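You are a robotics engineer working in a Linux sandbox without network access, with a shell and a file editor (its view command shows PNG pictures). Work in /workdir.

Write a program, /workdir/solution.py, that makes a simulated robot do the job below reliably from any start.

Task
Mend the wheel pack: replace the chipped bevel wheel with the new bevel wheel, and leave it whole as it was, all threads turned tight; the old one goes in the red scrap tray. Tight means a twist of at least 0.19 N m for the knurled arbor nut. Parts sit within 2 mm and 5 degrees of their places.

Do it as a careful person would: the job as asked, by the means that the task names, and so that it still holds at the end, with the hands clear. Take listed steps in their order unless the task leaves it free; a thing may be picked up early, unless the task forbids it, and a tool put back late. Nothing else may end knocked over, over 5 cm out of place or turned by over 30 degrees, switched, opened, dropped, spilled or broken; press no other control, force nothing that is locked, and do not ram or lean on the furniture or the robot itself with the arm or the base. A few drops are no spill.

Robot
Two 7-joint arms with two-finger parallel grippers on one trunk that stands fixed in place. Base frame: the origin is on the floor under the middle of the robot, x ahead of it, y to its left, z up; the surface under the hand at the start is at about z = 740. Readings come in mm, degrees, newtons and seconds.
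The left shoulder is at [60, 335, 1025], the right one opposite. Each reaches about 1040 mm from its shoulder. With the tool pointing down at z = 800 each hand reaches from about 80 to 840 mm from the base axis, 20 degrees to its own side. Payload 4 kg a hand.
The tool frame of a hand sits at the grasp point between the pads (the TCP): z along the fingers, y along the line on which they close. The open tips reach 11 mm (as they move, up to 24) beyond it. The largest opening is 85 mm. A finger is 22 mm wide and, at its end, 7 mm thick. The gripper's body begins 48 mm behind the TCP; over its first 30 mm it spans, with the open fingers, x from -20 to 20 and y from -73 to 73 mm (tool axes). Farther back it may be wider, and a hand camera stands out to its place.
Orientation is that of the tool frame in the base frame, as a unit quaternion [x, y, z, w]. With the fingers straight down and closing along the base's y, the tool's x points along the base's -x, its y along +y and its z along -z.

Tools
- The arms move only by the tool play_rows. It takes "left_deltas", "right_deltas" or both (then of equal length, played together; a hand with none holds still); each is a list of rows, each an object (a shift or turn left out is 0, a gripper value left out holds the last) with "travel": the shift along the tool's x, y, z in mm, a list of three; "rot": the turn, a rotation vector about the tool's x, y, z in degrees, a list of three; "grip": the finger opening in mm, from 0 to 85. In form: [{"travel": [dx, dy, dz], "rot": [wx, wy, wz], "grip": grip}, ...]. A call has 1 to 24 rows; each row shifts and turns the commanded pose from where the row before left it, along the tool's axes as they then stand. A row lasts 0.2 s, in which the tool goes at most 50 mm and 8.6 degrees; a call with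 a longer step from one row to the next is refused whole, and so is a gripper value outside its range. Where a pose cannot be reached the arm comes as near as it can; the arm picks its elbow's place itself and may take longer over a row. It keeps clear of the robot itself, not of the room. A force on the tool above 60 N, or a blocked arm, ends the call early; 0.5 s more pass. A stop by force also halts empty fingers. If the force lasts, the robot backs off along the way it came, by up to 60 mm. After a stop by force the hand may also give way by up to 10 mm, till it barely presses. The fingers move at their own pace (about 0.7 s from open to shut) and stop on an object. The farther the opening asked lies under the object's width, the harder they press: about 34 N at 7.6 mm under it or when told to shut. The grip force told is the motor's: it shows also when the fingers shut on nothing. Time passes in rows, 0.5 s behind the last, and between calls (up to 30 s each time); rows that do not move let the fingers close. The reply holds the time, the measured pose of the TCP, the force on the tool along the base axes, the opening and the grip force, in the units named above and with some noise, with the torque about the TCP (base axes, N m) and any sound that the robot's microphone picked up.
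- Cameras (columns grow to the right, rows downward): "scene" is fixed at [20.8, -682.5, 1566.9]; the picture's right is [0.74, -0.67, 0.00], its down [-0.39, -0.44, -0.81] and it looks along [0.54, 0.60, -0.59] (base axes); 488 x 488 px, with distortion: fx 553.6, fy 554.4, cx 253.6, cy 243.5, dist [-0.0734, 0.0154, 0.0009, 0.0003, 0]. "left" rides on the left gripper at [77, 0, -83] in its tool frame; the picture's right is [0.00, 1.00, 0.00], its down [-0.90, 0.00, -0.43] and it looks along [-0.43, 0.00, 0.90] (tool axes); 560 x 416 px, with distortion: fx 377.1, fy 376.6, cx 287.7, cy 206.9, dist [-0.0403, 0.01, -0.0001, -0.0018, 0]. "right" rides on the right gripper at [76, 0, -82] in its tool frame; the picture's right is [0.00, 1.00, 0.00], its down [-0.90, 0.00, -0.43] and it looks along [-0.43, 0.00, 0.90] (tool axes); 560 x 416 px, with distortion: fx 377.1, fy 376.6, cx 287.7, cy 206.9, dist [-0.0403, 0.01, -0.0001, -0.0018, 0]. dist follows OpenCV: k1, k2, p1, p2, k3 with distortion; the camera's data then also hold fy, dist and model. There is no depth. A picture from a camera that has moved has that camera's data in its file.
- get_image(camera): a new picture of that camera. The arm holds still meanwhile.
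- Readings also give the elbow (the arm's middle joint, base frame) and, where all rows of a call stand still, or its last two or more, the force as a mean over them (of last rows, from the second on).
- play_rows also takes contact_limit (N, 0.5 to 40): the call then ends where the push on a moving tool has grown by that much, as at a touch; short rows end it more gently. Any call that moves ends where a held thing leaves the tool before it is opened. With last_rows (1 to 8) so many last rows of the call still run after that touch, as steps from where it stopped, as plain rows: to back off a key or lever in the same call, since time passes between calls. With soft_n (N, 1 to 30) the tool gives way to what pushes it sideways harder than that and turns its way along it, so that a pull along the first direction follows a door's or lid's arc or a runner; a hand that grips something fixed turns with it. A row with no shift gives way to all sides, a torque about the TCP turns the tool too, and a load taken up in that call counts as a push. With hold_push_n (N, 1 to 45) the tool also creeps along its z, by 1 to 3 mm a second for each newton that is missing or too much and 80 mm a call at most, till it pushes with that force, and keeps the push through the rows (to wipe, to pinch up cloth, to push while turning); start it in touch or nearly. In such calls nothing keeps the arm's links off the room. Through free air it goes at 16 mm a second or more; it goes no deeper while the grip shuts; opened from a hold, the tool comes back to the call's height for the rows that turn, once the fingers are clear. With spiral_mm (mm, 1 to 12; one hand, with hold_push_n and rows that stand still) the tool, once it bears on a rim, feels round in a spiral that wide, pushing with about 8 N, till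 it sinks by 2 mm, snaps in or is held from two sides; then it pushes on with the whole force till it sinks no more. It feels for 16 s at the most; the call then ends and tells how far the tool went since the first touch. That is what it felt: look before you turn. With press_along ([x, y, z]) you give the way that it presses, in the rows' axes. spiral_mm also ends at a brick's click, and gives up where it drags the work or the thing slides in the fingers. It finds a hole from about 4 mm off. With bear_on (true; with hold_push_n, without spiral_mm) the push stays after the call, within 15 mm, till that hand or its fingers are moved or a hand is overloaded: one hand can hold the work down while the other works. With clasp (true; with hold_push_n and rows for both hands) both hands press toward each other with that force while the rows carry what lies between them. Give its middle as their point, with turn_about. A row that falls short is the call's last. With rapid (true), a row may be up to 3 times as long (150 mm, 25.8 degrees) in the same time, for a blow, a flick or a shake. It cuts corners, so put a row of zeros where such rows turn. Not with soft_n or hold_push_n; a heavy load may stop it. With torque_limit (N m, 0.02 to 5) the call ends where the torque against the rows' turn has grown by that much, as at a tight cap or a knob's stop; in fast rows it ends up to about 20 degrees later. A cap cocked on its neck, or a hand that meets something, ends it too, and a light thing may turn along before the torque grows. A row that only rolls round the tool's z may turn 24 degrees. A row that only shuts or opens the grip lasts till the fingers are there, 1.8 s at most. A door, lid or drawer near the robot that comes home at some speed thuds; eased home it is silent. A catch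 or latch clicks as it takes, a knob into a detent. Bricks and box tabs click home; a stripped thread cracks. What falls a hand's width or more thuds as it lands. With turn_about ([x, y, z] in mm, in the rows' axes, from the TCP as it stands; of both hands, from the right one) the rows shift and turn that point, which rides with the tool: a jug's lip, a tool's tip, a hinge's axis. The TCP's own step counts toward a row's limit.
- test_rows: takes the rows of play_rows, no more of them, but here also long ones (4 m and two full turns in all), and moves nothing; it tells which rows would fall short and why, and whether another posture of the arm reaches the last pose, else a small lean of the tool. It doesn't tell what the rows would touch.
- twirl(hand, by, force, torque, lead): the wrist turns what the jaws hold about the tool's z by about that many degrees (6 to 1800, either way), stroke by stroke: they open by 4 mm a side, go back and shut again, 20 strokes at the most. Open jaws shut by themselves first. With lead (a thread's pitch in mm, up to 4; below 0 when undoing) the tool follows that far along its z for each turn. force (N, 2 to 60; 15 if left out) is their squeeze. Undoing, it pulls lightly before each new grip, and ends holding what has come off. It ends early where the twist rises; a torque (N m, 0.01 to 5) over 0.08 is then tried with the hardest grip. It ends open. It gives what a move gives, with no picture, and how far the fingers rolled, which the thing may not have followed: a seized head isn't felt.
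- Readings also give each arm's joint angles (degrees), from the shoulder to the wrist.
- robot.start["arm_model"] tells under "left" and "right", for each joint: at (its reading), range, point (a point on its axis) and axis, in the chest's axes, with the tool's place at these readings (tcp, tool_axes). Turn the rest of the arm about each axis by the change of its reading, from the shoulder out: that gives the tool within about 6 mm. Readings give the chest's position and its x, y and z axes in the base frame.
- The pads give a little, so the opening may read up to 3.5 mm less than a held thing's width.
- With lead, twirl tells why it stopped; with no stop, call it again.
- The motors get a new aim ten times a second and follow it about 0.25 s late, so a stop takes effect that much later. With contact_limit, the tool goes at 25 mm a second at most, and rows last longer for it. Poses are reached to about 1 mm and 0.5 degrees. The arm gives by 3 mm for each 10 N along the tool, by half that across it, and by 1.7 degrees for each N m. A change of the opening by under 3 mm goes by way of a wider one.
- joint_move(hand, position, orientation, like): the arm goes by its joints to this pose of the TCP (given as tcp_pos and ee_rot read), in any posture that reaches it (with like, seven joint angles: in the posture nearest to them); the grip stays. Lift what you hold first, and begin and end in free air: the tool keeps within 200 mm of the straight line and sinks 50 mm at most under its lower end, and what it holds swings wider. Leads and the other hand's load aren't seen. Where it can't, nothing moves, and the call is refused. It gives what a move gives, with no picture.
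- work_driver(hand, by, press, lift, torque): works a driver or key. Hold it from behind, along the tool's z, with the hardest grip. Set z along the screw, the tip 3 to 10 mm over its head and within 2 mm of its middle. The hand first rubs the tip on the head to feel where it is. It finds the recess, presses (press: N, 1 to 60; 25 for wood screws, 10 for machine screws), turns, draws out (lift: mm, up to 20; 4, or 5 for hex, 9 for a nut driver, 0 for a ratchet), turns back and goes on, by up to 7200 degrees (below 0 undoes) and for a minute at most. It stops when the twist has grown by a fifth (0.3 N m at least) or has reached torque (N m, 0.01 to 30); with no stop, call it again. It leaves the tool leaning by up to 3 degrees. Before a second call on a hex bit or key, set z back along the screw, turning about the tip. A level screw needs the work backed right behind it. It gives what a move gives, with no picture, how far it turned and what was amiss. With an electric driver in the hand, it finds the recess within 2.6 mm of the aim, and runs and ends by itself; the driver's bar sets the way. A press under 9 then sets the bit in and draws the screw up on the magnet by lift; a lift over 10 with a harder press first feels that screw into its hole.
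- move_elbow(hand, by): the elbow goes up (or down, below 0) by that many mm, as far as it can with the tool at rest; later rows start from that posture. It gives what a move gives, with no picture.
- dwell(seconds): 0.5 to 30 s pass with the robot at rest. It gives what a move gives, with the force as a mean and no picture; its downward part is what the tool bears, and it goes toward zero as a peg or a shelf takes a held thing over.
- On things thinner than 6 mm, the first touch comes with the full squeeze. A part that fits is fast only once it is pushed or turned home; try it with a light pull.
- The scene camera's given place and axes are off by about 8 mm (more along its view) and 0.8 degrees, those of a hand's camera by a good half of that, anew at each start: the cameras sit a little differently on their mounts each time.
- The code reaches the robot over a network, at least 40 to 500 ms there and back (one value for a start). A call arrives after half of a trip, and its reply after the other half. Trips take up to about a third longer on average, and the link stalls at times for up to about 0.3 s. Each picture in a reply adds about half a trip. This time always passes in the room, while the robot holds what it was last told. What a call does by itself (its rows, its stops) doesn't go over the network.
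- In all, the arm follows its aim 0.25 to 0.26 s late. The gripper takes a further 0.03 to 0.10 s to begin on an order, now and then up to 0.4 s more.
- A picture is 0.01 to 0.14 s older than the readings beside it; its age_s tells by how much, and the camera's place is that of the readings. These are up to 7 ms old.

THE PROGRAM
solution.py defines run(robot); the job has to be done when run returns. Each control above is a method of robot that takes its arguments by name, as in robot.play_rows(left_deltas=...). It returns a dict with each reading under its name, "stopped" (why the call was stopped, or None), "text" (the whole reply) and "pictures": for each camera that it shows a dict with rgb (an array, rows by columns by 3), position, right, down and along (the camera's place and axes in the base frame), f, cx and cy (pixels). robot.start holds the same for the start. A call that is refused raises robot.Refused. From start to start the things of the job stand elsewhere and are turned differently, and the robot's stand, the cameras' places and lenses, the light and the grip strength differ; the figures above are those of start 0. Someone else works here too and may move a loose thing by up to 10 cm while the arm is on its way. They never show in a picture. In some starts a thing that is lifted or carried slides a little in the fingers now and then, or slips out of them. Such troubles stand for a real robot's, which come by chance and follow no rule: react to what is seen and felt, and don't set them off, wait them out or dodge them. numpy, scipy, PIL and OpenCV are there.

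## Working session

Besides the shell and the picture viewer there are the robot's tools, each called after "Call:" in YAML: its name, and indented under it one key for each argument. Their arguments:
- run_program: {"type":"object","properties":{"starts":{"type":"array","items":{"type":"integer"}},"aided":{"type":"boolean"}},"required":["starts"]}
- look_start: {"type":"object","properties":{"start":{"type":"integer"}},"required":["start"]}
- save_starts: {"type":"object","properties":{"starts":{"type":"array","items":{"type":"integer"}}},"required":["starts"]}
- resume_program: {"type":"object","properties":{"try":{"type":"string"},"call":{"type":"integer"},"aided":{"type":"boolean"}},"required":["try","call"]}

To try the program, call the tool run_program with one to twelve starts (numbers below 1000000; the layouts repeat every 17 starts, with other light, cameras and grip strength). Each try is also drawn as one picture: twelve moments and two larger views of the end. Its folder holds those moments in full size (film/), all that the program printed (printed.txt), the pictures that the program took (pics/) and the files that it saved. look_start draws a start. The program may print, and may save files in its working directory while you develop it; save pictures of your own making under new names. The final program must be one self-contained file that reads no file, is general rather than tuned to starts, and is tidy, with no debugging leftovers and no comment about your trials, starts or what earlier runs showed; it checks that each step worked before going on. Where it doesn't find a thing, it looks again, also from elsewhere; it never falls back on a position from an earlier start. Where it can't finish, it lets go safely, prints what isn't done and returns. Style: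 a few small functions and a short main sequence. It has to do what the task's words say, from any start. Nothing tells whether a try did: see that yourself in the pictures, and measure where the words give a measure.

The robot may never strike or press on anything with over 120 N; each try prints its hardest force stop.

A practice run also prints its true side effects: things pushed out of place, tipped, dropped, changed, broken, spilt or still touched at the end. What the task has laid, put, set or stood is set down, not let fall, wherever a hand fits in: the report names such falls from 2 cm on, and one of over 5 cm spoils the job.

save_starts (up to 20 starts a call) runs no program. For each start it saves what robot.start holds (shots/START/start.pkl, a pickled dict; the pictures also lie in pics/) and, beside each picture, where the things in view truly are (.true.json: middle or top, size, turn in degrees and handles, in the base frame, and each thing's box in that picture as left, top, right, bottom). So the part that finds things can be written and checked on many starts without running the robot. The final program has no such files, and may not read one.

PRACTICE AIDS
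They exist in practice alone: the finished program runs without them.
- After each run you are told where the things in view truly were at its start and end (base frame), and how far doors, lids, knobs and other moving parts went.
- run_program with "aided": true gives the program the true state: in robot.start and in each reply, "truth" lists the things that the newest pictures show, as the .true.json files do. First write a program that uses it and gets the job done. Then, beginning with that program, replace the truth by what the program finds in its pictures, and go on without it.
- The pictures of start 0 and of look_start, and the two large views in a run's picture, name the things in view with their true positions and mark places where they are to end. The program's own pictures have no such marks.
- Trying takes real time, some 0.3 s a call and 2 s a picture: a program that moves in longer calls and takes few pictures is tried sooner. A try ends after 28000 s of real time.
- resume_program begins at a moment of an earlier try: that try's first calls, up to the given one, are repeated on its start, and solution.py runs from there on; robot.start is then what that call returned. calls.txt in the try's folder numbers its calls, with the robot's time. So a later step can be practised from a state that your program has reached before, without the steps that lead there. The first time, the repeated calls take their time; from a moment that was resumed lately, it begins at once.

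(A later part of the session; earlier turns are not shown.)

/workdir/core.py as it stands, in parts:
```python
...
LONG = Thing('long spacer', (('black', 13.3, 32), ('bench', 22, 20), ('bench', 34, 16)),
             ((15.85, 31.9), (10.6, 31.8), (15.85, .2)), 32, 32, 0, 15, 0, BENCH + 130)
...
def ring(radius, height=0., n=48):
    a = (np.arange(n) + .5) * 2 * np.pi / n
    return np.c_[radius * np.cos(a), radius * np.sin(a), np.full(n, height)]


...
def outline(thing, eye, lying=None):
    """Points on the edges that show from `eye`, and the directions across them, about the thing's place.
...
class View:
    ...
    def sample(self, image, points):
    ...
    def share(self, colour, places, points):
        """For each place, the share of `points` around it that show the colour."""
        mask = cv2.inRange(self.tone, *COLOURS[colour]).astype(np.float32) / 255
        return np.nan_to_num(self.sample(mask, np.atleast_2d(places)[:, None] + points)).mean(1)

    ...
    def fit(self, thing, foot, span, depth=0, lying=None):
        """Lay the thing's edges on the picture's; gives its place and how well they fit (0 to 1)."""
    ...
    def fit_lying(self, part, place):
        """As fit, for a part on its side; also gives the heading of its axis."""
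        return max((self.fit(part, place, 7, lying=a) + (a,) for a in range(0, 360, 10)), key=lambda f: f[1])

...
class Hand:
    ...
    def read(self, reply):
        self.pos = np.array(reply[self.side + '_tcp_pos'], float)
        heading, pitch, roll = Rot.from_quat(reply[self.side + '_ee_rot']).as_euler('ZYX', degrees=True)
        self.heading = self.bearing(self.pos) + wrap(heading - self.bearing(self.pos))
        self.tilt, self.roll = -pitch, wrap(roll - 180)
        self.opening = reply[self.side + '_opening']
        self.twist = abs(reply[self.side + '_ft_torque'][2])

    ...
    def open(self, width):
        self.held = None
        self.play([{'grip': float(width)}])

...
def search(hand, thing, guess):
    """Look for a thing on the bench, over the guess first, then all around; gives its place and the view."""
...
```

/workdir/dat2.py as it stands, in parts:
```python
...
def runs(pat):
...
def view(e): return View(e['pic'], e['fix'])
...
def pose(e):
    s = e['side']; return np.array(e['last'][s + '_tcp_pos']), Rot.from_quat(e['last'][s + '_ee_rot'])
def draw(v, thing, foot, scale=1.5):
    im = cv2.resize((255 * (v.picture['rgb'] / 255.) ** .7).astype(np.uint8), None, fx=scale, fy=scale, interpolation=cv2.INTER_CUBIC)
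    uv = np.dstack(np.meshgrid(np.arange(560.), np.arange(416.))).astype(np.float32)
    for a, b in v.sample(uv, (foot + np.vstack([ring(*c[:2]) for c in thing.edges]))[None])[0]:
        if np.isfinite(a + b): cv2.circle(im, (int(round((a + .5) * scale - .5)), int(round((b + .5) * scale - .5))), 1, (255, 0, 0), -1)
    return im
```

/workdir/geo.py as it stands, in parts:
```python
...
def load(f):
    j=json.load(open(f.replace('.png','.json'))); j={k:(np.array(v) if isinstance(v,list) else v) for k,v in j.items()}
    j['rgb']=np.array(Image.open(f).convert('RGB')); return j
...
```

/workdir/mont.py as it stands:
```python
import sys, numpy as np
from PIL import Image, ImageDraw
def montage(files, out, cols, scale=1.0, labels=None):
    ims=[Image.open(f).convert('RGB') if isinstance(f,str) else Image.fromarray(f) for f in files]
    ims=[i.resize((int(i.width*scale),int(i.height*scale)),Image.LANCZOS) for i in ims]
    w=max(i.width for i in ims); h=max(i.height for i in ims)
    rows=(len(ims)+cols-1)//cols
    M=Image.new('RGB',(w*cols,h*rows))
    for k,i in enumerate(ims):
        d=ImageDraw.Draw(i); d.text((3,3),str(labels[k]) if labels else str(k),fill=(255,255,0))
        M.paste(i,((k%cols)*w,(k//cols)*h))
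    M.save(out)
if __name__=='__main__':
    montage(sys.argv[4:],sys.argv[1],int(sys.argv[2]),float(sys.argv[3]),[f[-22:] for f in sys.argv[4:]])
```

```bash
cd /workdir && tail -c 3200 runs/016_start22/printed.txt | sed 's/ *$//' | cut -c1-250 | tail -8; grep -n "" runs/016_start22/trace.txt | tail -16 | cut -c1-330; echo; tail -c 4500 runs/016_start30/printed.txt | sed 's/ *$//' | cut -c1-200 | tail -12
```

```text
up to 25 N', 'stops so far: 1', 'stopped in row 6 (left hand): the arm was blocked (upper arm on something outside); the commanded pose is now the measured one']
439 raised in take_from_bench:new Trouble('the left arm was stopped: stopped in row 6 (left hand): the arm was blocked (upper arm on something outside); the commanded pose is now the measured one')
Stopped: the left arm was stopped: stopped in row 6 (left hand): the arm was blocked (upper arm on something outside); the commanded pose is now the measured one. Not done: new wheel onto the arbor, pack whole and nut tight.
441 !! ['let_go'] ['stops so far: 1']
444 !! ['let_go'] ['stops so far: 1']
444 !! ['let_go'] ['stops so far: 1']

183:209 417.2 take_from_arbor:chipped r [ 647.8 -123.6  963.8] F[ 0.  -0.1 -1.1] Tz 0.03 o45.6 q[18 27 -1 99  3 20 -2] ['contact_limit'] []
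184:210 418.3 take_from_arbor:chipped r [ 646.9 -122.9  990.3] F[ 0.2 -0.1 -1.3] Tz -0.02 o45.6 q[18 25 -1 96  3 24 -2] [] []
185:211 420.4 lay_in_tray:chipped r [ 644.  -355.8  989.8] F[-0.6  0.7 -2.3] Tz 0.0 o45.6 q[ -2  20   1 104  -3  21   3] [] []
186:212 422.4 lay_in_tray:chipped r [ 644.9 -354.9  824. ] F[ 0.1  0.4 -1.9] Tz -0.02 o45.6 q[ -4  38  -2 114  -3  -8   5] [] []
187:214 423.7 lay_in_tray:chipped r [ 642.9 -354.3  822.8] F[-0.1 -0.7 -1.2] Tz 0.02 o45.6 q[ -4  38  -2 114  -3  -8   5] [] []
188:215 427.2 lay_in_tray:chipped r [ 641.4 -354.1  778. ] F[ 0.   0.  -1.5] Tz 0.01 o45.6 q[ -4  44  -2 115  -3 -15   4] ['contact_limit'] ["stopped in row 14 (right hand): the force on the tool changed by as much as was asked; the commanded pose now lies on the row's li"]
189:216 428.3 lay_in_tray:chipped r [ 641.8 -354.   778.4] F[0.  0.2 0.1] Tz -0.01 o64.1 q[ -5  44  -2 115  -3 -15   4] [] []
190:217 430.7 lay_in_tray:chipped r [ 640.6 -351.9  988.7] F[-0.1  0.  -0.1] Tz -0.01 o64.1 q[ -2  20   1 105  -3  20   3] [] []
191:218 432.6  r [ 449.2 -350.7 1087.4] F[0.1 0.  0.5] Tz 0.0 o64.1 q[-2 10  2 87  0 82  3] [] []
192:219 434.7 take_from_bench:new/search:new l [536.3 251.8 981.1] F[-0.2  0.2 -1.3] Tz 0.04 o85.1 q[-16  17 -19 105 -17  41  55] [] []
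193:221 436.4 take_from_bench:new l [536.5 252.3 989.8] F[-0.2  0.9  0.4] Tz 0.0 o85.1 q[-17  17 -19 105 -17  42  54] [] []
194:222 437.6 take_from_bench:new l [578.6 212.9 991. ] F[-0.7  0.1 -1.1] Tz 0.02 o64.5 q[-20  20 -25 106 -27  32  62] [] []
195:223 439.4 take_from_bench:new l [580.8 212.2 867.7] F[ 0.4 -1.2 -0.3] Tz 0.0 o64.5 q[-24  36 -33 114 -31  10  73] [] ['the left upper arm leant on something, up to 25 N', 'stops so far: 1', 'stopped in row 6 (left hand): the arm was blocked (upper arm on something outside); the commanded pose is now the measured one']
196:224 441.3 let_go l [579.8 212.7 990. ] F[-0.3  0.5  0.4] Tz 0.01 o64.5 q[-20  21 -25 106 -27  31  62] [] ['stops so far: 1']
197:225 443.5 let_go l [ 450.3  347.8 1089.6] F[ 0.6  0.  -1.4] Tz 0.01 o64.5 q[ 8 10 13 87 -2 83  5] [] ['stops so far: 1']
198:226 444.4 let_go r [ 450.5 -349.  1090.2] F[0.2 0.2 0.6] Tz -0.01 o64.1 q[-2 11  2 86 -1 84  4] [] ['stops so far: 1']

447   lying long spacer (array([352.3, 302.7, 740. ]), np.float32(0.4423177), 70) {'name': 'long spacer', 'centre': [483.0, 55.0, 756.0], 'size': [32.0, 32.0, 32.0], 'yaw': -44.0, 'tilt': 180, 'foot_t
447   find 220 long spacer None None
452   fit 223 ['search:long'] long spacer [598.3 450.2 740. ] q 0.24 moved [-3.5 -6.   0. ] err [115.3 395.2   0. ]
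452   lying long spacer (array([601. , 456.5, 740. ]), np.float32(0.22517554), 90) {'name': 'long spacer', 'centre': [483.0, 55.0, 756.0], 'size': [32.0, 32.0, 32.0], 'yaw': -44.0, 'tilt': 180, 'foot_
452   lying long spacer (array([594.9, 195.9, 740. ]), np.float32(0.32451993), 270) {'name': 'long spacer', 'centre': [483.0, 55.0, 756.0], 'size': [32.0, 32.0, 32.0], 'yaw': -44.0, 'tilt': 180, 'foot
452   lying long spacer (array([593.2, 463.1, 740. ]), np.float32(0.3728929), 10) {'name': 'long spacer', 'centre': [483.0, 55.0, 756.0], 'size': [32.0, 32.0, 32.0], 'yaw': -44.0, 'tilt': 180, 'foot_t
452   lying long spacer (array([609. , 474.7, 740. ]), np.float32(0.2755935), 240) {'name': 'long spacer', 'centre': [483.0, 55.0, 756.0], 'size': [32.0, 32.0, 32.0], 'yaw': -44.0, 'tilt': 180, 'foot_
452   find 223 long spacer None None
452 raised in search:long Trouble('the long spacer was not found')
452 raised in take_from_bench:long Trouble('the long spacer was not found')
Stopped: the long spacer was not found. Not done: chipped wheel into the tray, new wheel onto the arbor, pack whole and nut tight.
```

View /workdir/runs/016_start22/film.png

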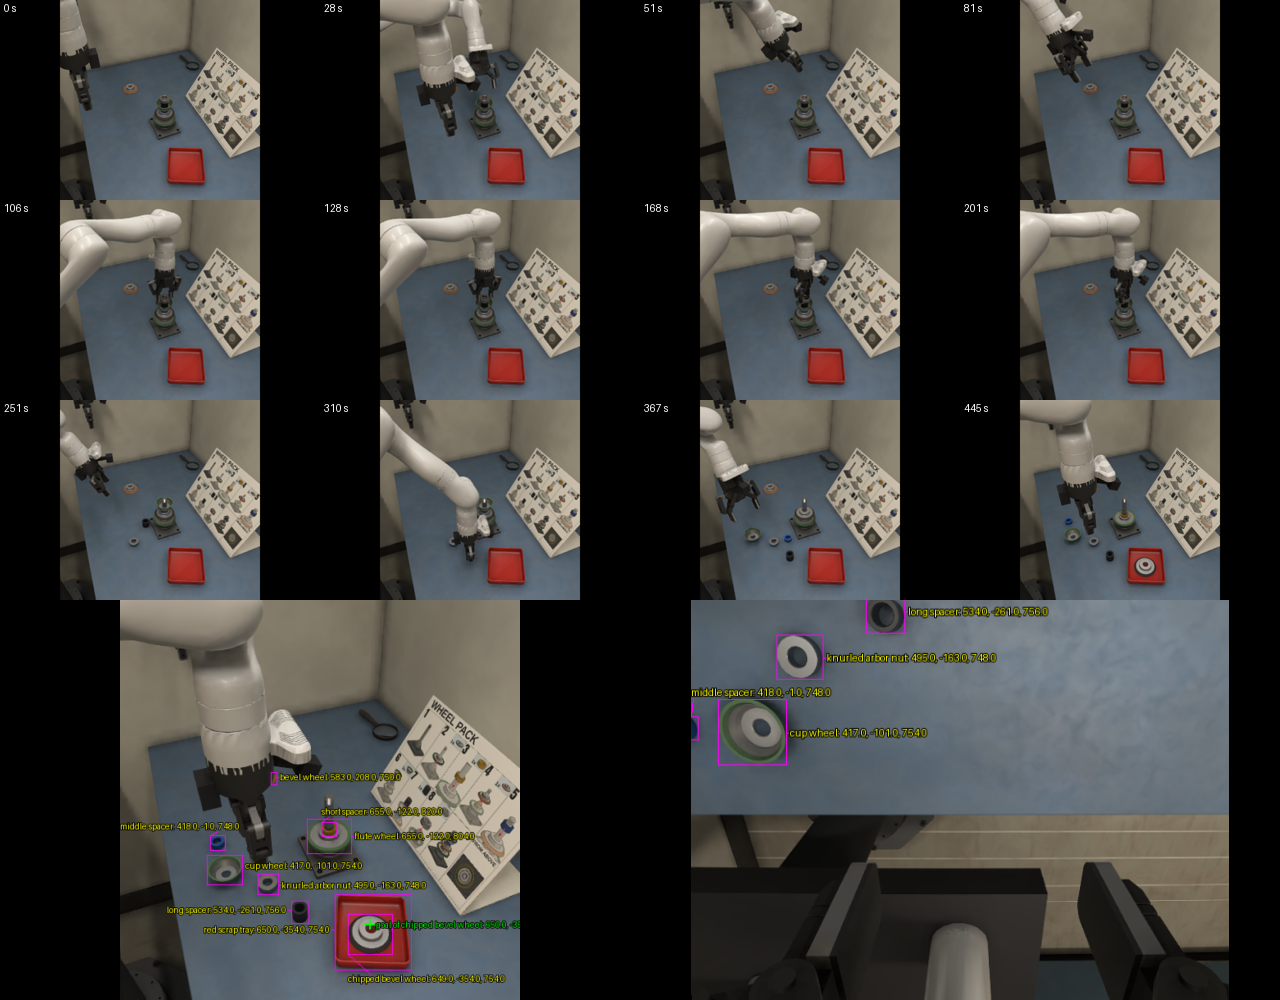

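```bash
cd /workdir && python - <<'E'
import pickle, numpy as np, glob
np.set_printoptions(suppress=True, precision=1, linewidth=200)
L = pickle.load(open('runs/016_start22/log.pkl','rb'))
for e in L:
    if e['side']=='left': print(e['tag'], e['last']['left_tcp_pos'], e['last']['left_joint angles'], e['last']['left_elbow'])
s = pickle.load(open(sorted(glob.glob('shots/*/start.pkl'))[0],'rb'))
import pprint; pprint.pprint(s['arm_model']['left'], width=200, compact=True)
E
ls shots; grep -h " l \[" runs/014_start22/trace.txt | grep "take_from_bench:new" | cut -c1-200
```

```text
calibrate/search:wheel [548.5, 35.3, 1112.8] [18.2, 18.6, -18.3, 78.2, 8.0, 59.0, -5.1] [187.8, 294.8, 1422.7]
calibrate [598.0, -84.1, 1033.8] [28.7, 35.9, -17.2, 65.3, 13.7, 55.4, -8.0] [275.9, 218.1, 1366.8]
calibrate [650.8, -113.2, 965.6] [12.6, 63.7, -45.4, 35.2, 8.0, 74.0, 65.5] [429.0, 255.1, 1214.3]
calibrate [646.9, -113.4, 968.4] [32.1, 40.2, -8.7, 74.0, 10.1, 30.9, -6.5] [289.7, 189.2, 1347.9]
calibrate [645.1, -126.6, 968.5] [58.1, 59.5, 26.6, 35.3, 9.9, 75.0, -70.3] [257.2, 24.4, 1232.2]
search:new [517.6, 77.9, 981.5] [14.7, 18.2, -18.0, 104.3, 11.4, 33.4, -9.8] [188.9, 304.5, 1423.1]
take_from_bench:new/search:new [536.3, 251.8, 981.1] [-16.5, 17.4, -18.7, 105.3, -17.1, 41.2, 54.6] [178.3, 371.6, 1428.9]
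{'at': [-1.63, 8.84, -24.77, 75.43, 3.71, 96.52, 157.52],
 'axis': [[0.0, 0.0, -1.0], [-0.0285, 0.9996, 0.0], [0.1537, 0.0044, 0.9881], [0.388, 0.9194, -0.0644], [0.9182, -0.3795, 0.1135], [0.382, 0.9242, -0.0001], [-0.0001, 0.0, -1.0]],
 'point': [[60.0, 330.0, -128.4], [59.8, 335.4, 0.0], [92.0, 342.7, 207.9], [121.9, 337.7, 416.2], [310.8, 252.8, 440.2], [408.0, 212.4, 452.3], [407.9, 212.2, 284.8]],
 'range': [[-175.0, 175.0], [-126.0, 126.0], [-175.0, 175.0], [2.0, 145.0], [-175.0, 175.0], [-117.0, 117.0], [-175.0, 175.0]],
 'slides': [False, False, False, False, False, False, False],
 'tcp': [407.9, 212.2, 142.8],
 'tool_axes': [[-1.0, -0.0003, 0.0001], [-0.0003, 1.0, 0.0], [-0.0001, 0.0, -1.0]]}
0
1
10
11
12
13
14
15
16
2
3
4
5
6
7
8
9
166 337.8 take_from_bench:new/search:new l [549.5 214.8 983.1] F[ 0.5 -0.3  0.1] Tz -0.01 o85.1 q[  4  15 -11 107   6  34  -5] [] []
168 339.5 take_from_bench:new l [549.2 215.6 989.7] F[-0.1  0.  -0.6] Tz 0.01 o85.1 q[  4  15 -11 106   6  34  -4] [] []
169 340.8 take_from_bench:new l [577.7 209.6 990.5] F[ 0.2 -0.3 -0.7] Tz -0.01 o64.2 q[  4  15 -10 112   6  18  -5] [] []
170 342.8 take_from_bench:new l [576.3 209.5 819.1] F[-0.4 -0.9 -1.2] Tz 0.03 o64.2 q[ 15  35   3 124   8 -15  -8] [] []
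171 343.7 take_from_bench:new l [577.3 209.1 818. ] F[0.6 1.1 0.5] Tz 0.0 o64.2 q[ 15  36   3 124   8 -15  -8] [] []
173 345.2 take_from_bench:new l [577.7 208.7 786. ] F[-0.6 -0.8  0.8] Tz 0.02 o64.2 q[ 16  41   4 125   8 -20  -8] [] []
174 346.2 take_from_bench:new l [577.1 209.6 785.8] F[-0.5  0.7  0.1] Tz 0.02 o64.2 q[ 16  41   4 125   8 -21  -8] [] []
176 348.2 take_from_bench:new l [578.1 210.7 773.4] F[-0.4 -0.8  0.4] Tz 0.02 o64.2 q[ 16  43   4 125   8 -22  -8] ['contact_limit'] []
177 349.5 take_from_bench:new l [578.  210.5 773.6] F[-0.3  0.1  0.6] Tz 0.03 o45.9 q[ 16  43   4 125   8 -23  -8] [] []
178 351.8 take_from_bench:new l [577.9 211.4 988. ] F[-1.3 -0.3 -1.7] Tz -0.03 o45.9 q[  5  15  -9 113   7  18  -5] [] []
```

```bash
cd /workdir && cat > fk.py <<'E'
import pickle, glob, re, numpy as np
from scipy.spatial.transform import Rotation as Rot
np.set_printoptions(suppress=True, precision=1, linewidth=200)
M = pickle.load(open('shots/0/start.pkl','rb'))['arm_model']
def fk(side, q):
    m = M[side]; P = np.array(m['point'], float); A = np.array(m['axis'], float); tcp = np.array(m['tcp'], float); T = np.array(m['tool_axes'], float)
    P = np.vstack([P, tcp])
    for i in range(7):
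        R = Rot.from_rotvec(A[i] / np.linalg.norm(A[i]) * (q[i] - m['at'][i]), degrees=True)
        P[i + 1:] = R.apply(P[i + 1:] - P[i]) + P[i]; A[i + 1:] = R.apply(A[i + 1:]) if i < 6 else A[i + 1:]; T = R.apply(T)
    return P + [0, 0, 1024.6], A, T
def lines(d):
    for l in open(d + '/trace.txt'):
        m = re.match(r'(\d+) (\S+) (\S*) ([lr]) \[([^]]*)\].* q\[([^]]*)\]', l)
        if m: yield int(m[1]), m[3], {'l': 'left', 'r': 'right'}[m[4]], np.array(m[5].split(), float), np.array(m[6].split(), float)
if __name__ == '__main__':
    import sys
    for d in sorted(glob.glob('runs/' + sys.argv[1])):
        try: rows = list(lines(d)); a = re.search(r'calib left .*arbor \[([^]]*)\]', open(d + '/printed.txt').read())[1]
        except Exception as e: continue
        a = np.array(a.split(), float)
        best = max(((fk(s, q)[0][3:6, 1].max(), n, tag, fk(s, q)[0][3], fk(s, q)[0][5], q) for n, tag, s, p, q in rows if s == 'left'), key=lambda r: r[0])
        q = np.array([r[4] for r in rows])
        print(d[5:], a[:2].round(), 'max y-arbor', round(best[0] - a[1]), best[1:], 'absmax', np.abs(q).max(0).astype(int))
E
python fk.py '01[346]_*'
```

```text
013_start3 [555.  78.] max y-arbor 298 (107, 'take_from_bench:arbor/search:arbor', array([  -2.4,  376.2, 1438.3]), array([ 260.5,  330.1, 1272. ]), array([ 32., -11.,  27., 132.,  12.,  32., -12.])) absmax [ 66  58  68 133  26  89  84]
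013_start6 [605.  28.] max y-arbor 470 (155, 'take_from_bench:new', array([ 348.4,  497.8, 1281.1]), array([ 428.2,  334.2, 1024.7]), array([-29.,  53., -41., 121.,   1.,  -2.,  63.])) absmax [ 57  60  68 124  67  89  96]
013_start7 [655.  78.] max y-arbor 284 (149, 'take_from_bench:new', array([ 315.7,  362.5, 1357.3]), array([ 430.9,  288.4, 1074.3]), array([ -6.,  38., -17., 120.,  -2., -12.,  20.])) absmax [ 53  63  57 125  48  94 106]
013_start9 [556.  78.] max y-arbor 437 (161, 'take_from_bench:new', array([ 343.2,  514.9, 1275. ]), array([ 472.8,  378.2, 1023.3]), array([-32.,  54., -38., 112., -18.,   3.,  80.])) absmax [ 66  59  69 134 114  89 152]
014_start10 [605.  78.] max y-arbor 278 (203, '', array([   1.3,  356.2, 1440.5]), array([ 314.7,  331.9, 1433.4]), array([ 19.,  -9.,  16., 100.,   3.,  89.,  -3.])) absmax [ 59  61  66 125  59  89 122]
014_start14 [605.  28.] max y-arbor 446 (177, 'take_from_bench:new', array([ 340.7,  473.9, 1303.1]), array([ 418.1,  350.1, 1024.7]), array([-26.,  49., -32., 123., -11., -16.,  49.])) absmax [ 58  59  68 126  67  89 120]
014_start15 [555.  28.] max y-arbor 559 (213, 'let_go', array([ 151.5,  586.5, 1345.5]), array([ 318.7,  335.9, 1435.4]), array([108., -41.,  51., 100.,  32., 106., -55.])) absmax [175  58 130 128  89 106 155]
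014_start19 [555.  78.] max y-arbor 335 (107, 'take_from_bench:arbor', array([  52.9,  412.9, 1437.2]), array([ 258. ,  238.5, 1274.6]), array([ 80., -12.,  47., 130.,  20.,  34., -20.])) absmax [ 80  59  68 134  44  89 111]
014_start22 [ 655. -122.] max y-arbor 462 (187, '', array([   2.9,  340.4, 1441.4]), array([ 317.2,  339. , 1435.8]), array([ 5., -8.,  6., 99.,  1., 88.,  0.])) absmax [ 59  64  45 133  38  92 117]
014_start3 [555.  78.] max y-arbor 495 (187, 'take_from_bench:new', array([ 318. ,  572.8, 1251.8]), array([ 408.6,  372.7, 1026.9]), array([-42.,  58., -52., 124., -49., -19., 106.])) absmax [ 65  59  70 132  89  89 155]
014_start30 [555.  28.] max y-arbor 495 (197, 'take_from_bench:new', array([ 342.9,  522.4, 1269.6]), array([ 411.7,  338.2, 1024.3]), array([-33.,  55., -46., 124., -42.,  -6., 109.])) absmax [ 81  56  69 134  90  90 158]
014_start8 [555.  77.] max y-arbor 443 (169, 'take_from_bench:new', array([ 339.5,  520. , 1275.4]), array([ 443.1,  355.8, 1028. ]), array([-33.,  54., -43., 118., -39.,  -9.,  93.])) absmax [ 66  58  68 131 100  89 151]
016_start11 [555. -22.] max y-arbor 419 (14, 'search:new', array([ 183.9,  397.4, 1421.1]), array([ 452.7,  346.8, 1266.1]), array([-26.,  20., -31., 103., -17.,  56.,  90.])) absmax [124  60  73 120  52  87 118]
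016_start15 [555.  28.] max y-arbor 425 (202, 'take_from_bench:new', array([ 345.9,  452. , 1308.2]), array([ 445.3,  350.1, 1027.9]), array([-22.,  48., -27., 118., -48.,  20., 131.])) absmax [ 93  56  74 120  76  85 151]
016_start19 [555.  78.] max y-arbor 323 (128, 'take_from_bench:long/search:long', array([ 197.6,  401. , 1415.9]), array([ 463.8,  349.3, 1256.8]), array([-25.,  22., -30., 102., -16.,  51.,  77.])) absmax [ 68  71  67 113  29 118 104]
016_start22 [ 655. -122.] max y-arbor 557 (223, 'take_from_bench:new', array([ 280.8,  435.3, 1367. ]), array([ 453.5,  335. , 1124.1]), array([-24.,  36., -33., 114., -31.,  10.,  73.])) absmax [ 74  64  45 115  37 110 112]
016_start30 [555.  28.] max y-arbor 404 (14, 'search:new', array([ 166.3,  431.6, 1419. ]), array([ 433.8,  389.9, 1259.2]), array([-41.,  21., -42., 106., -14.,  55.,  88.])) absmax [ 69  56  69 119  80  85 131]
016_start4 [655. -22.] max y-arbor 465 (191, 'take_from_bench:new/search:new', array([ 232.1,  443.1, 1391.7]), array([ 460.2,  270.9, 1260.8]), array([-31.,  30., -58., 101.,   4.,  49.,  58.])) absmax [ 76  64  72 120  45 105 110]
```

```bash
cd /workdir && python mont.py view/m1.png 6 0.5 $(for i in 0 1 2 3 4 5 6 7 8 9 10 11 12 13 14 15 16; do ls shots/$i/pics/*scene*.png | head -1; done); ls shots/0/pics; python - <<'E'
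import json,glob
for i in range(17):
    f=glob.glob(f'/workdir/shots/{i}/pics/*scene*.true.json')[0]
    t=json.load(open(f)); t=t['things'] if isinstance(t,dict) else t
    d={o['name']:o for o in t}
    print(i, {k:(d[k].get('centre') or d[k].get('top'))[:2] for k in d if k in ('flute wheel','bevel wheel','red scrap tray','leaflet') or k not in ('middle spacer','cup wheel','long spacer','knurled arbor nut','chipped bevel wheel','short spacer')})
E
```

```text
000_left.json
000_left.png
000_left.true.json
000_right.json
000_right.png
000_right.true.json
000_scene.json
000_scene.png
000_scene.true.json
0 {'flute wheel': [555.0, 28.0], 'bevel wheel': [359.0, 107.0], 'red scrap tray inside': [694.0, -284.0]}
1 {'flute wheel': [555.0, 78.0], 'bevel wheel': [478.0, 210.0], 'red scrap tray inside': [543.0, -259.0], 'red scrap tray': [543.0, -259.0]}
2 {'flute wheel': [555.0, 78.0], 'bevel wheel': [632.0, 208.0], 'red scrap tray inside': [485.0, -112.0], 'red scrap tray': [485.0, -112.0]}
3 {'flute wheel': [555.0, 78.0], 'bevel wheel': [553.0, 256.0], 'red scrap tray inside': [487.0, -191.0], 'red scrap tray': [487.0, -191.0]}
4 {'flute wheel': [655.0, -22.0], 'bevel wheel': [487.0, 76.0], 'red scrap tray inside': [632.0, -359.0], 'red scrap tray': [632.0, -359.0]}
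5 {'flute wheel': [655.0, -122.0], 'bevel wheel': [583.0, 208.0], 'red scrap tray inside': [650.0, -354.0]}
6 {'flute wheel': [605.0, 28.0], 'bevel wheel': [525.0, 175.0], 'red scrap tray inside': [597.0, -242.0]}
7 {'flute wheel': [655.0, 78.0], 'bevel wheel': [602.0, 222.0], 'red scrap tray inside': [587.0, -251.0], 'red scrap tray': [587.0, -251.0]}
8 {'flute wheel': [555.0, 78.0], 'bevel wheel': [586.0, 241.0], 'red scrap tray inside': [528.0, -176.0], 'red scrap tray': [528.0, -176.0]}
9 {'flute wheel': [555.0, 78.0], 'bevel wheel': [593.0, 234.0], 'red scrap tray inside': [544.0, -207.0], 'red scrap tray': [544.0, -207.0]}
10 {'flute wheel': [605.0, 78.0], 'bevel wheel': [655.0, 292.0], 'red scrap tray inside': [590.0, -149.0], 'red scrap tray': [590.0, -149.0]}
11 {'flute wheel': [555.0, -22.0], 'bevel wheel': [700.0, 219.0], 'red scrap tray inside': [510.0, -252.0], 'red scrap tray': [510.0, -252.0]}
12 {'flute wheel': [655.0, -22.0], 'bevel wheel': [541.0, 70.0], 'red scrap tray inside': [748.0, -277.0]}
13 {'flute wheel': [555.0, 28.0], 'bevel wheel': [511.0, 180.0], 'red scrap tray inside': [477.0, -182.0], 'red scrap tray': [477.0, -182.0]}
14 {'flute wheel': [605.0, 28.0], 'bevel wheel': [580.0, 265.0], 'red scrap tray inside': [612.0, -272.0]}
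15 {'flute wheel': [555.0, 28.0], 'bevel wheel': [473.0, 167.0], 'red scrap tray inside': [504.0, -246.0], 'red scrap tray': [504.0, -246.0]}
16 {'flute wheel': [605.0, 28.0], 'bevel wheel': [653.0, 252.0], 'red scrap tray inside': [574.0, -176.0]}
```

View /workdir/view/m1.png

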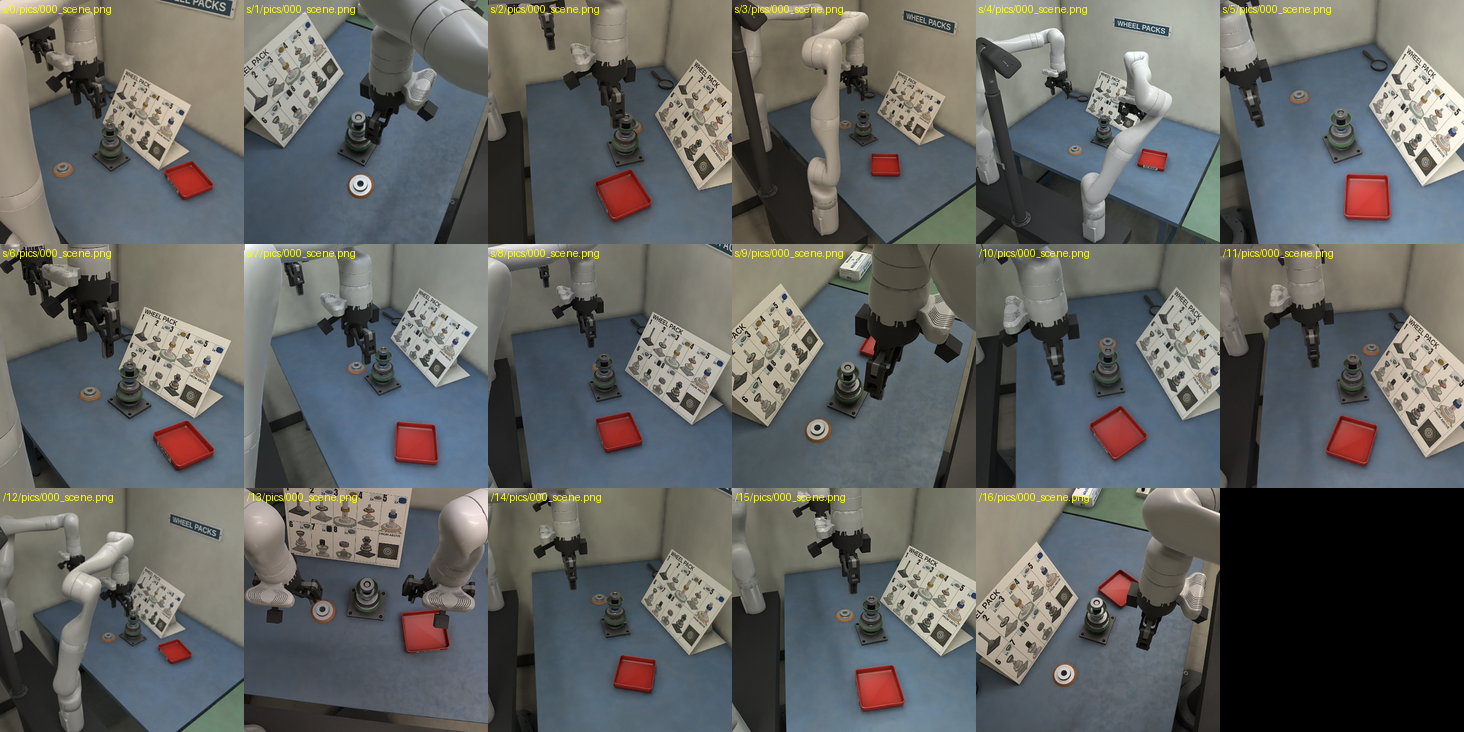

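```bash
cd /workdir && cat > t8.py <<'E'
from dat2 import *
from mont import montage
def drawl(v, thing, place, lying, scale=1.5):
    im = cv2.resize((255 * (v.picture['rgb'] / 255.) ** .6).astype(np.uint8), None, fx=scale, fy=scale, interpolation=cv2.INTER_CUBIC)
    uv = np.dstack(np.meshgrid(np.arange(560.), np.arange(416.))).astype(np.float32)
    for a, b in v.sample(uv, (place + outline(thing, v.place - place, lying)[0])[None])[0]:
        if np.isfinite(a + b): cv2.circle(im, (int(round((a + .5) * scale - .5)), int(round((b + .5) * scale - .5))), 1, (255, 0, 0), -1)
    return im
if __name__ == '__main__':
    ims = []
    for d, L in runs('016_start19'):
        for e in L:
            o = e['true'].get('long spacer')
            if o and o['tilt'] == 90:
                v = view(e); print(e['tag'], e['t'], o, pose(e)[0])
                p = np.r_[o['centre'][:2], 740]
                print([(a, round(float(v.fit(LONG, p, 7, lying=a)[1]), 2)) for a in range(0, 360, 10)])
                f = v.fit_lying(LONG, p)
                ims.append(drawl(v, LONG, f[0], f[2], 1.2))
    montage(ims[:4], 'view/m1.png', 2)
E
python t8.py; grep -E "stand_up|let_go|^14[0-9]" runs/016_start19/trace.txt | cut -c1-260
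```

```text
take_from_bench:long/search:long 306.8 {'name': 'long spacer', 'centre': [575.0, 184.0, 756.0], 'size': [32.0, 32.0, 32.0], 'yaw': -117.0, 'tilt': 90, 'foot_top_z': [738.0, 774.0]} [509.6 228.1 981.7]
[(0, 0.47), (10, 0.53), (20, 0.54), (30, 0.53), (40, 0.56), (50, 0.52), (60, 0.59), (70, 0.57), (80, 0.53), (90, 0.49), (100, 0.47), (110, 0.45), (120, 0.46), (130, 0.46), (140, 0.51), (150, 0.64), (160, 0.62), (170, 0.51), (180, 0.48), (190, 0.46), (200, 0.46), (210, 0.48), (220, 0.48), (230, 0.49), (240, 0.65), (250, 0.61), (260, 0.49), (270, 0.45), (280, 0.46), (290, 0.45), (300, 0.44), (310, 0.44), (320, 0.42), (330, 0.47), (340, 0.47), (350, 0.47)]
take_from_bench:long 316.8 {'name': 'long spacer', 'centre': [575.0, 184.0, 756.0], 'size': [32.0, 32.0, 32.0], 'yaw': -117.0, 'tilt': 90, 'foot_top_z': [738.0, 774.0]} [578.2 181.  823.3]
[(0, 0.34), (10, 0.35), (20, 0.37), (30, 0.35), (40, 0.32), (50, 0.33), (60, 0.32), (70, 0.31), (80, 0.29), (90, 0.32), (100, 0.31), (110, 0.33), (120, 0.36), (130, 0.36), (140, 0.32), (150, 0.33), (160, 0.29), (170, 0.27), (180, 0.27), (190, 0.26), (200, 0.26), (210, 0.27), (220, 0.28), (230, 0.31), (240, 0.32), (250, 0.31), (260, 0.27), (270, 0.27), (280, 0.28), (290, 0.27), (300, 0.3), (310, 0.34), (320, 0.36), (330, 0.45), (340, 0.38), (350, 0.29)]
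take_from_bench:long/stand_up:long/free_spots 325.7 {'name': 'long spacer', 'centre': [575.0, 184.0, 756.0], 'size': [32.0, 32.0, 32.0], 'yaw': -117.0, 'tilt': 90, 'foot_top_z': [738.0, 774.0]} [ 449.4  232.4 1121.9]
[(0, 0.51), (10, 0.53), (20, 0.55), (30, 0.58), (40, 0.59), (50, 0.56), (60, 0.61), (70, 0.6), (80, 0.56), (90, 0.55), (100, 0.54), (110, 0.53), (120, 0.53), (130, 0.52), (140, 0.56), (150, 0.63), (160, 0.63), (170, 0.58), (180, 0.54), (190, 0.52), (200, 0.51), (210, 0.51), (220, 0.52), (230, 0.55), (240, 0.65), (250, 0.63), (260, 0.54), (270, 0.51), (280, 0.5), (290, 0.5), (300, 0.49), (310, 0.49), (320, 0.48), (330, 0.5), (340, 0.49), (350, 0.49)]
134 321.2 take_from_bench:long/stand_up:long/free_spots l [577.7 181.2 989.6] F[-1.2  0.3  0.1] Tz 0.01 o40.8 q[ 29  34  24  71 -14  77 -49] [] []
135 325.7 take_from_bench:long/stand_up:long/free_spots l [ 449.4  232.4 1121.9] F[ 0.8 -0.2 -1. ] Tz -0.03 o85.4 q[ -1  12   4  84 -26  88 101] [] []
137 329.3 take_from_bench:long/stand_up:long l [583.6 180.9 989.5] F[ 0.  -0.1  1.6] Tz -0.01 o56.4 q[25 35 17 69 -9 77 21] [] []
138 330.8 take_from_bench:long/stand_up:long l [583.8 180.1 884.9] F[ 0.7  0.5 -0.4] Tz -0.01 o56.4 q[ 24  40  15  80 -11  62  22] [] []
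139 332.6 take_from_bench:long/stand_up:long l [584.2 178.4 809.6] F[0.9 0.8 1.3] Tz 0.04 o56.4 q[ 23  70  16  38  -7 102  16] [] []
140 333.9 take_from_bench:long/stand_up:long l [582.9 180.  809.2] F[1.  1.2 0.2] Tz 0.01 o55.9 q[ 24  70  16  38  -7 102  16] [] []
141 336.0 take_from_bench:long/stand_up:long l [583.7 181.4 797.2] F[ 1.3  1.5 -0.8] Tz 0.04 o55.9 q[ 23  71  16  38  -7 101  16] ['contact_limit'] ["stopped in row 5 (left hand): the force on the tool changed by as much as was asked; the commanded pose now li
142 337.6 take_from_bench:long/stand_up:long l [583.  179.6 797.5] F[ 0.5 -0.2 -1. ] Tz -0.01 o16.8 q[ 24  71  16  38  -7 102  16] [] []
143 339.0  l [583.2 179.6 797.2] F[ 0.3 -0.3  0.2] Tz 0.01 o40.8 q[ 24  71  16  37  -7 102  16] [] []
144 341.2  l [582.3 180.9 940.1] F[-0.8  0.   0.1] Tz 0.01 o40.8 q[ 22  63  13  28  -3 118  16] [] ['left hand out of reach, approached as far as the arm can: row 6 (row 6: joint 6 at its end (1 is at the shoulder); short by 21.0 m']
145 342.4 let_go l [582.3 180.9 946.3] F[-0.9 -0.3 -0.2] Tz -0.03 o40.8 q[ 22  62  13  29  -3 117  16] [] ['left hand out of reach, approached as far as the arm can: row 1 (row 1: joint 6 at its end (1 is at the shoulder); short by 19.0 m']
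146 343.7 let_go r [ 450.3 -350.2 1089.4] F[ 0.1  0.4 -0.3] Tz -0.03 o85.3 q[-40  17 -51  85  13  84 -10] [] []
```

View /workdir/view/m1.png

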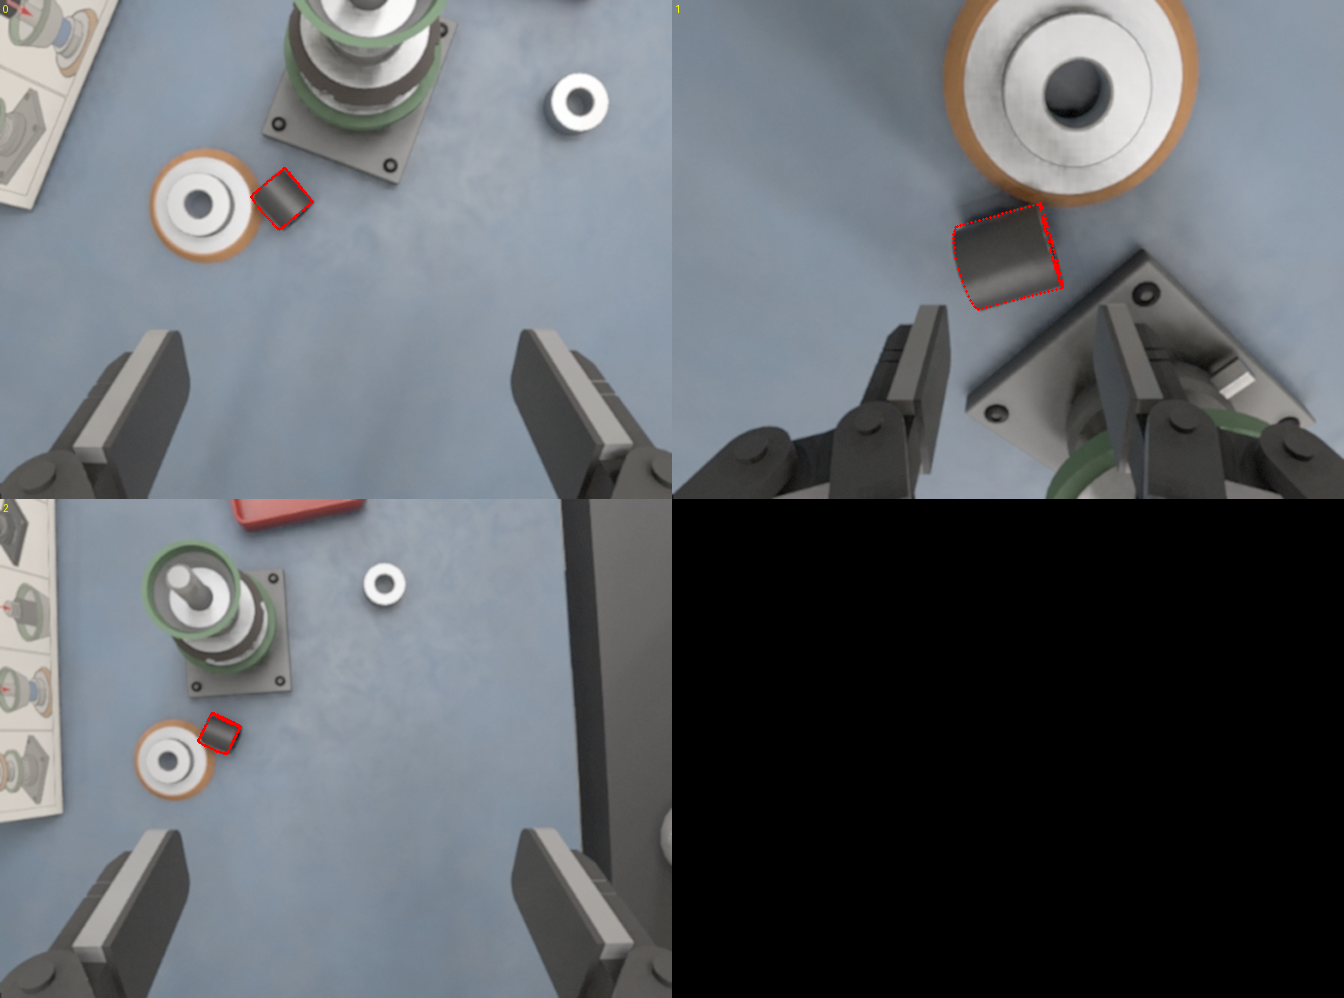

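```bash
cd /workdir && cat > t9.py <<'E'
from dat2 import *
from mont import montage
ims = []; labs = []
for d, L in runs('016_start30'):
    for e in L:
        o = e['true'].get('long spacer')
        if o and 'search:long' in e['tag']:
            v = view(e); p = np.r_[o['centre'][:2], 740]
            f, q = v.fit(LONG, p, 7)
            print(e['t'], o['centre'], f, round(float(q), 2), [v.share(c, f, ring(r, z, 32)).round(2)[0] for c, r, z in LONG.bands], e['true'].get('red scrap tray inside', {}).get('top'))
            ims.append(draw(v, LONG, f, 1)); labs.append(e['t'])
montage(ims[:2] + ims[-10:], 'view/m1.png', 3, .85, labs[:2] + labs[-10:])
E
python t9.py; grep -n "heard\|stopped" runs/016_start30/trace.txt | grep -v asked | cut -c1-250;  grep "search:long" runs/016_start30/trace.txt | cut -c1-200 | tail -32
```

```text
276.0 [483.0, 55.0, 756.0] [482.1  54.5 740. ] 0.65 [np.float32(1.0), np.float32(0.69), np.float32(0.62)] [477.0, -182.0, 744.0]
307.3 [483.0, 55.0, 756.0] [482.1  54.4 740. ] 0.61 [np.float32(1.0), np.float32(0.69), np.float32(0.62)] [477.0, -182.0, 744.0]
371.0 [483.0, 55.0, 756.0] [481.9  54.5 740. ] 0.61 [np.float32(1.0), np.float32(0.69), np.float32(0.62)] [477.0, -182.0, 744.0]
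401.9 [483.0, 55.0, 756.0] [481.3  54.5 740. ] 0.45 [np.float32(1.0), np.float32(0.57), np.float32(0.62)] [471.0, -170.0, 744.0]
406.2 [483.0, 55.0, 756.0] [476.8  64.1 740. ] 0.23 [np.float32(0.75), np.float32(0.36), np.float32(0.38)] [471.0, -170.0, 744.0]
411.4 [483.0, 55.0, 756.0] [481.6  53.1 740. ] 0.57 [np.float32(1.0), np.float32(0.48), np.float32(0.59)] [471.0, -170.0, 744.0]
417.2 [483.0, 55.0, 756.0] [482.2  55.3 740. ] 0.65 [np.float32(1.0), np.float32(0.56), np.float32(0.62)] [471.0, -170.0, 744.0]
422.8 [483.0, 55.0, 756.0] [482.7  53.8 740. ] 0.68 [np.float32(1.0), np.float32(0.68), np.float32(0.66)] [471.0, -170.0, 744.0]
428.8 [483.0, 55.0, 756.0] [471.9  43.9 740. ] 0.0 [np.float32(0.0), np.float32(0.0), np.float32(0.0)] [471.0, -170.0, 744.0]
434.5 [483.0, 55.0, 756.0] [483.3  53.5 740. ] 0.67 [np.float32(1.0), np.float32(0.37), np.float32(0.47)] [471.0, -170.0, 744.0]
441.9 [483.0, 55.0, 756.0] [471.4  43.4 740. ] 0.0 [np.float32(0.0), np.float32(0.0), np.float32(0.0)] [471.0, -170.0, 744.0]
446.8 [483.0, 55.0, 756.0] [493.9  66.1 740. ] 0.08 [np.float32(0.0), np.float32(0.04), np.float32(0.12)] [471.0, -170.0, 744.0]
452.4 [483.0, 55.0, 756.0] [477.6  62.6 740. ] 0.02 [np.float32(0.0), np.float32(0.0), np.float32(0.0)] [471.0, -170.0, 744.0]
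110:124 270.5 lay_on_bench:long l [447.5  77.2 990.8] F[ 0.7 -0.4  0. ] Tz 0.0 o16.8 q[ 12  27 -31  86  14  71  81] [] ['heard: thud']
126:143 307.3 take_from_bench:long/search:long l [398.1  52.  982.7] F[-0.4 -1.8 -0.4] Tz 0.02 o85.4 q[ 13  17 -12 105 -26  53  87] [] ['heard: thud']
155:178 371.0 take_from_bench:long/search:long l [400.2  21.9 983.9] F[-0.7  1.2 -0.4] Tz 0.01 o84.8 q[ 16  19 -13 102 -24  53  83] [] ['heard: thud']
127 276.0 take_from_bench:long/search:long l [421.1 160.3 982.8] F[ 0.2  1.4 -0.3] Tz 0.02 o84.5 q[-20  21 -35 103 -15  61  99] [] []
143 307.3 take_from_bench:long/search:long l [398.1  52.  982.7] F[-0.4 -1.8 -0.4] Tz 0.02 o85.4 q[ 13  17 -12 105 -26  53  87] [] ['heard: thud']
161 339.1 take_from_bench:long/search:long l [391.9  23.3 981.6] F[-1.6  0.6  0.7] Tz 0.04 o85.0 q[ 14  16 -18 107 -22  46  72] [] []
178 371.0 take_from_bench:long/search:long l [400.2  21.9 983.9] F[-0.7  1.2 -0.4] Tz 0.01 o84.8 q[ 16  19 -13 102 -24  53  83] [] ['heard: thud']
194 398.7 take_from_bench:long/search:long l [399.5 -95.5 990.4] F[-0.2  0.  -0.5] Tz 0.05 o41.2 q[63 33 -8 80 37 71 77] [] []
195 401.9 take_from_bench:long/search:long l [386.9 -32.6 981.7] F[ 0.7 -0.3 -0.4] Tz -0.03 o85.3 q[ 30  17  -9 105 -21  42  58] [] []
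197 405.1 take_from_bench:long/search:long l [386.5 -32.  990.5] F[-0.6 -0.4 -0.4] Tz 0.02 o85.3 q[ 30  16  -9 104 -21  43  57] [] []
198 406.2 take_from_bench:long/search:long l [338.3 -65.2 982.1] F[-0.1 -0.5 -0.6] Tz -0.03 o85.3 q[ 34  17 -12 106 -21  41  57] [] []
200 409.4 take_from_bench:long/search:long l [338.4 -64.9 990.8] F[-0.1  0.8 -0.2] Tz 0.01 o85.3 q[ 34  16 -12 105 -20  43  57] [] []
201 411.4 take_from_bench:long/search:long l [473.4 -86.  980.4] F[ 0.2 -0.4  0.9] Tz 0.0 o85.3 q[51 25  9 93 -7 38  6] [] []
203 414.4 take_from_bench:long/search:long l [474.3 -86.2 990. ] F[-0.2  0.5  0.5] Tz -0.03 o85.3 q[51 24  9 92 -7 40  6] [] []
204 417.2 take_from_bench:long/search:long l [372.4 158.4 982.1] F[ 0.2  0.1 -0.1] Tz 0.02 o85.3 q[-28  24 -50 105  -8  64 104] [] []
206 420.6 take_from_bench:long/search:long l [372.7 158.2 990. ] F[-0.3 -0.2  0.3] Tz 0.0 o85.3 q[-28  23 -50 104  -8  66 104] [] []
207 422.8 take_from_bench:long/search:long l [496.2 158.8 982.1] F[ 0.4 -0.7 -1.2] Tz -0.04 o85.3 q[-19  21 -34 104 -13  45  62] [] []
209 425.8 take_from_bench:long/search:long l [496.1 159.2 989.9] F[ 0.7 -0.1  0.4] Tz -0.01 o85.3 q[-19  20 -34 103 -13  46  63] [] []
210 428.8 take_from_bench:long/search:long l [647.2 -90.9 983.2] F[-0.2  0.4  0.2] Tz 0.03 o85.3 q[32 43 -7 60  7 52 -4] [] []
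212 432.7 take_from_bench:long/search:long l [646.8 -90.8 989.1] F[-0.4 -0.2 -0.6] Tz -0.03 o85.3 q[32 43 -7 60  6 53 -3] [] []
213 434.5 take_from_bench:long/search:long l [639.3 121.6 982.3] F[-0.4  0.4 -0.6] Tz 0.03 o85.3 q[16 28 -5 87  3 40 -2] [] []
215 437.9 take_from_bench:long/search:long l [640.5 120.1 989.9] F[-0.4 -0.4 -0.1] Tz 0.02 o85.3 q[17 28 -4 85  3 41 -2] [] []
216 441.9 take_from_bench:long/search:long l [361.4 269.2 982.6] F[-0.4  0.6  0.2] Tz 0.01 o85.3 q[  57   19   38  106    8   75 -131] [] []
218 444.9 take_from_bench:long/search:long l [361.6 269.  990.2] F[-0.2 -0.2 -0.1] Tz 0.0 o85.3 q[  57   18   38  105    8   76 -131] [] []
219 446.8 take_from_bench:long/search:long l [487.1 275.  980.8] F[0.4 0.3 0.9] Tz 0.04 o85.3 q[ 47  19  29 104  19  56 -89] [] []
221 449.9 take_from_bench:long/search:long l [486.8 274.6 990.6] F[ 0.  -0.5  0.1] Tz 0.0 o85.3 q[ 47  18  29 103  19  57 -89] [] []
222 452.4 take_from_bench:long/search:long l [635.8 331.6 982.6] F[ 0.4  0.7 -1.1] Tz 0.03 o85.3 q[ -9  24 -12  94   8  37  -6] [] []
```

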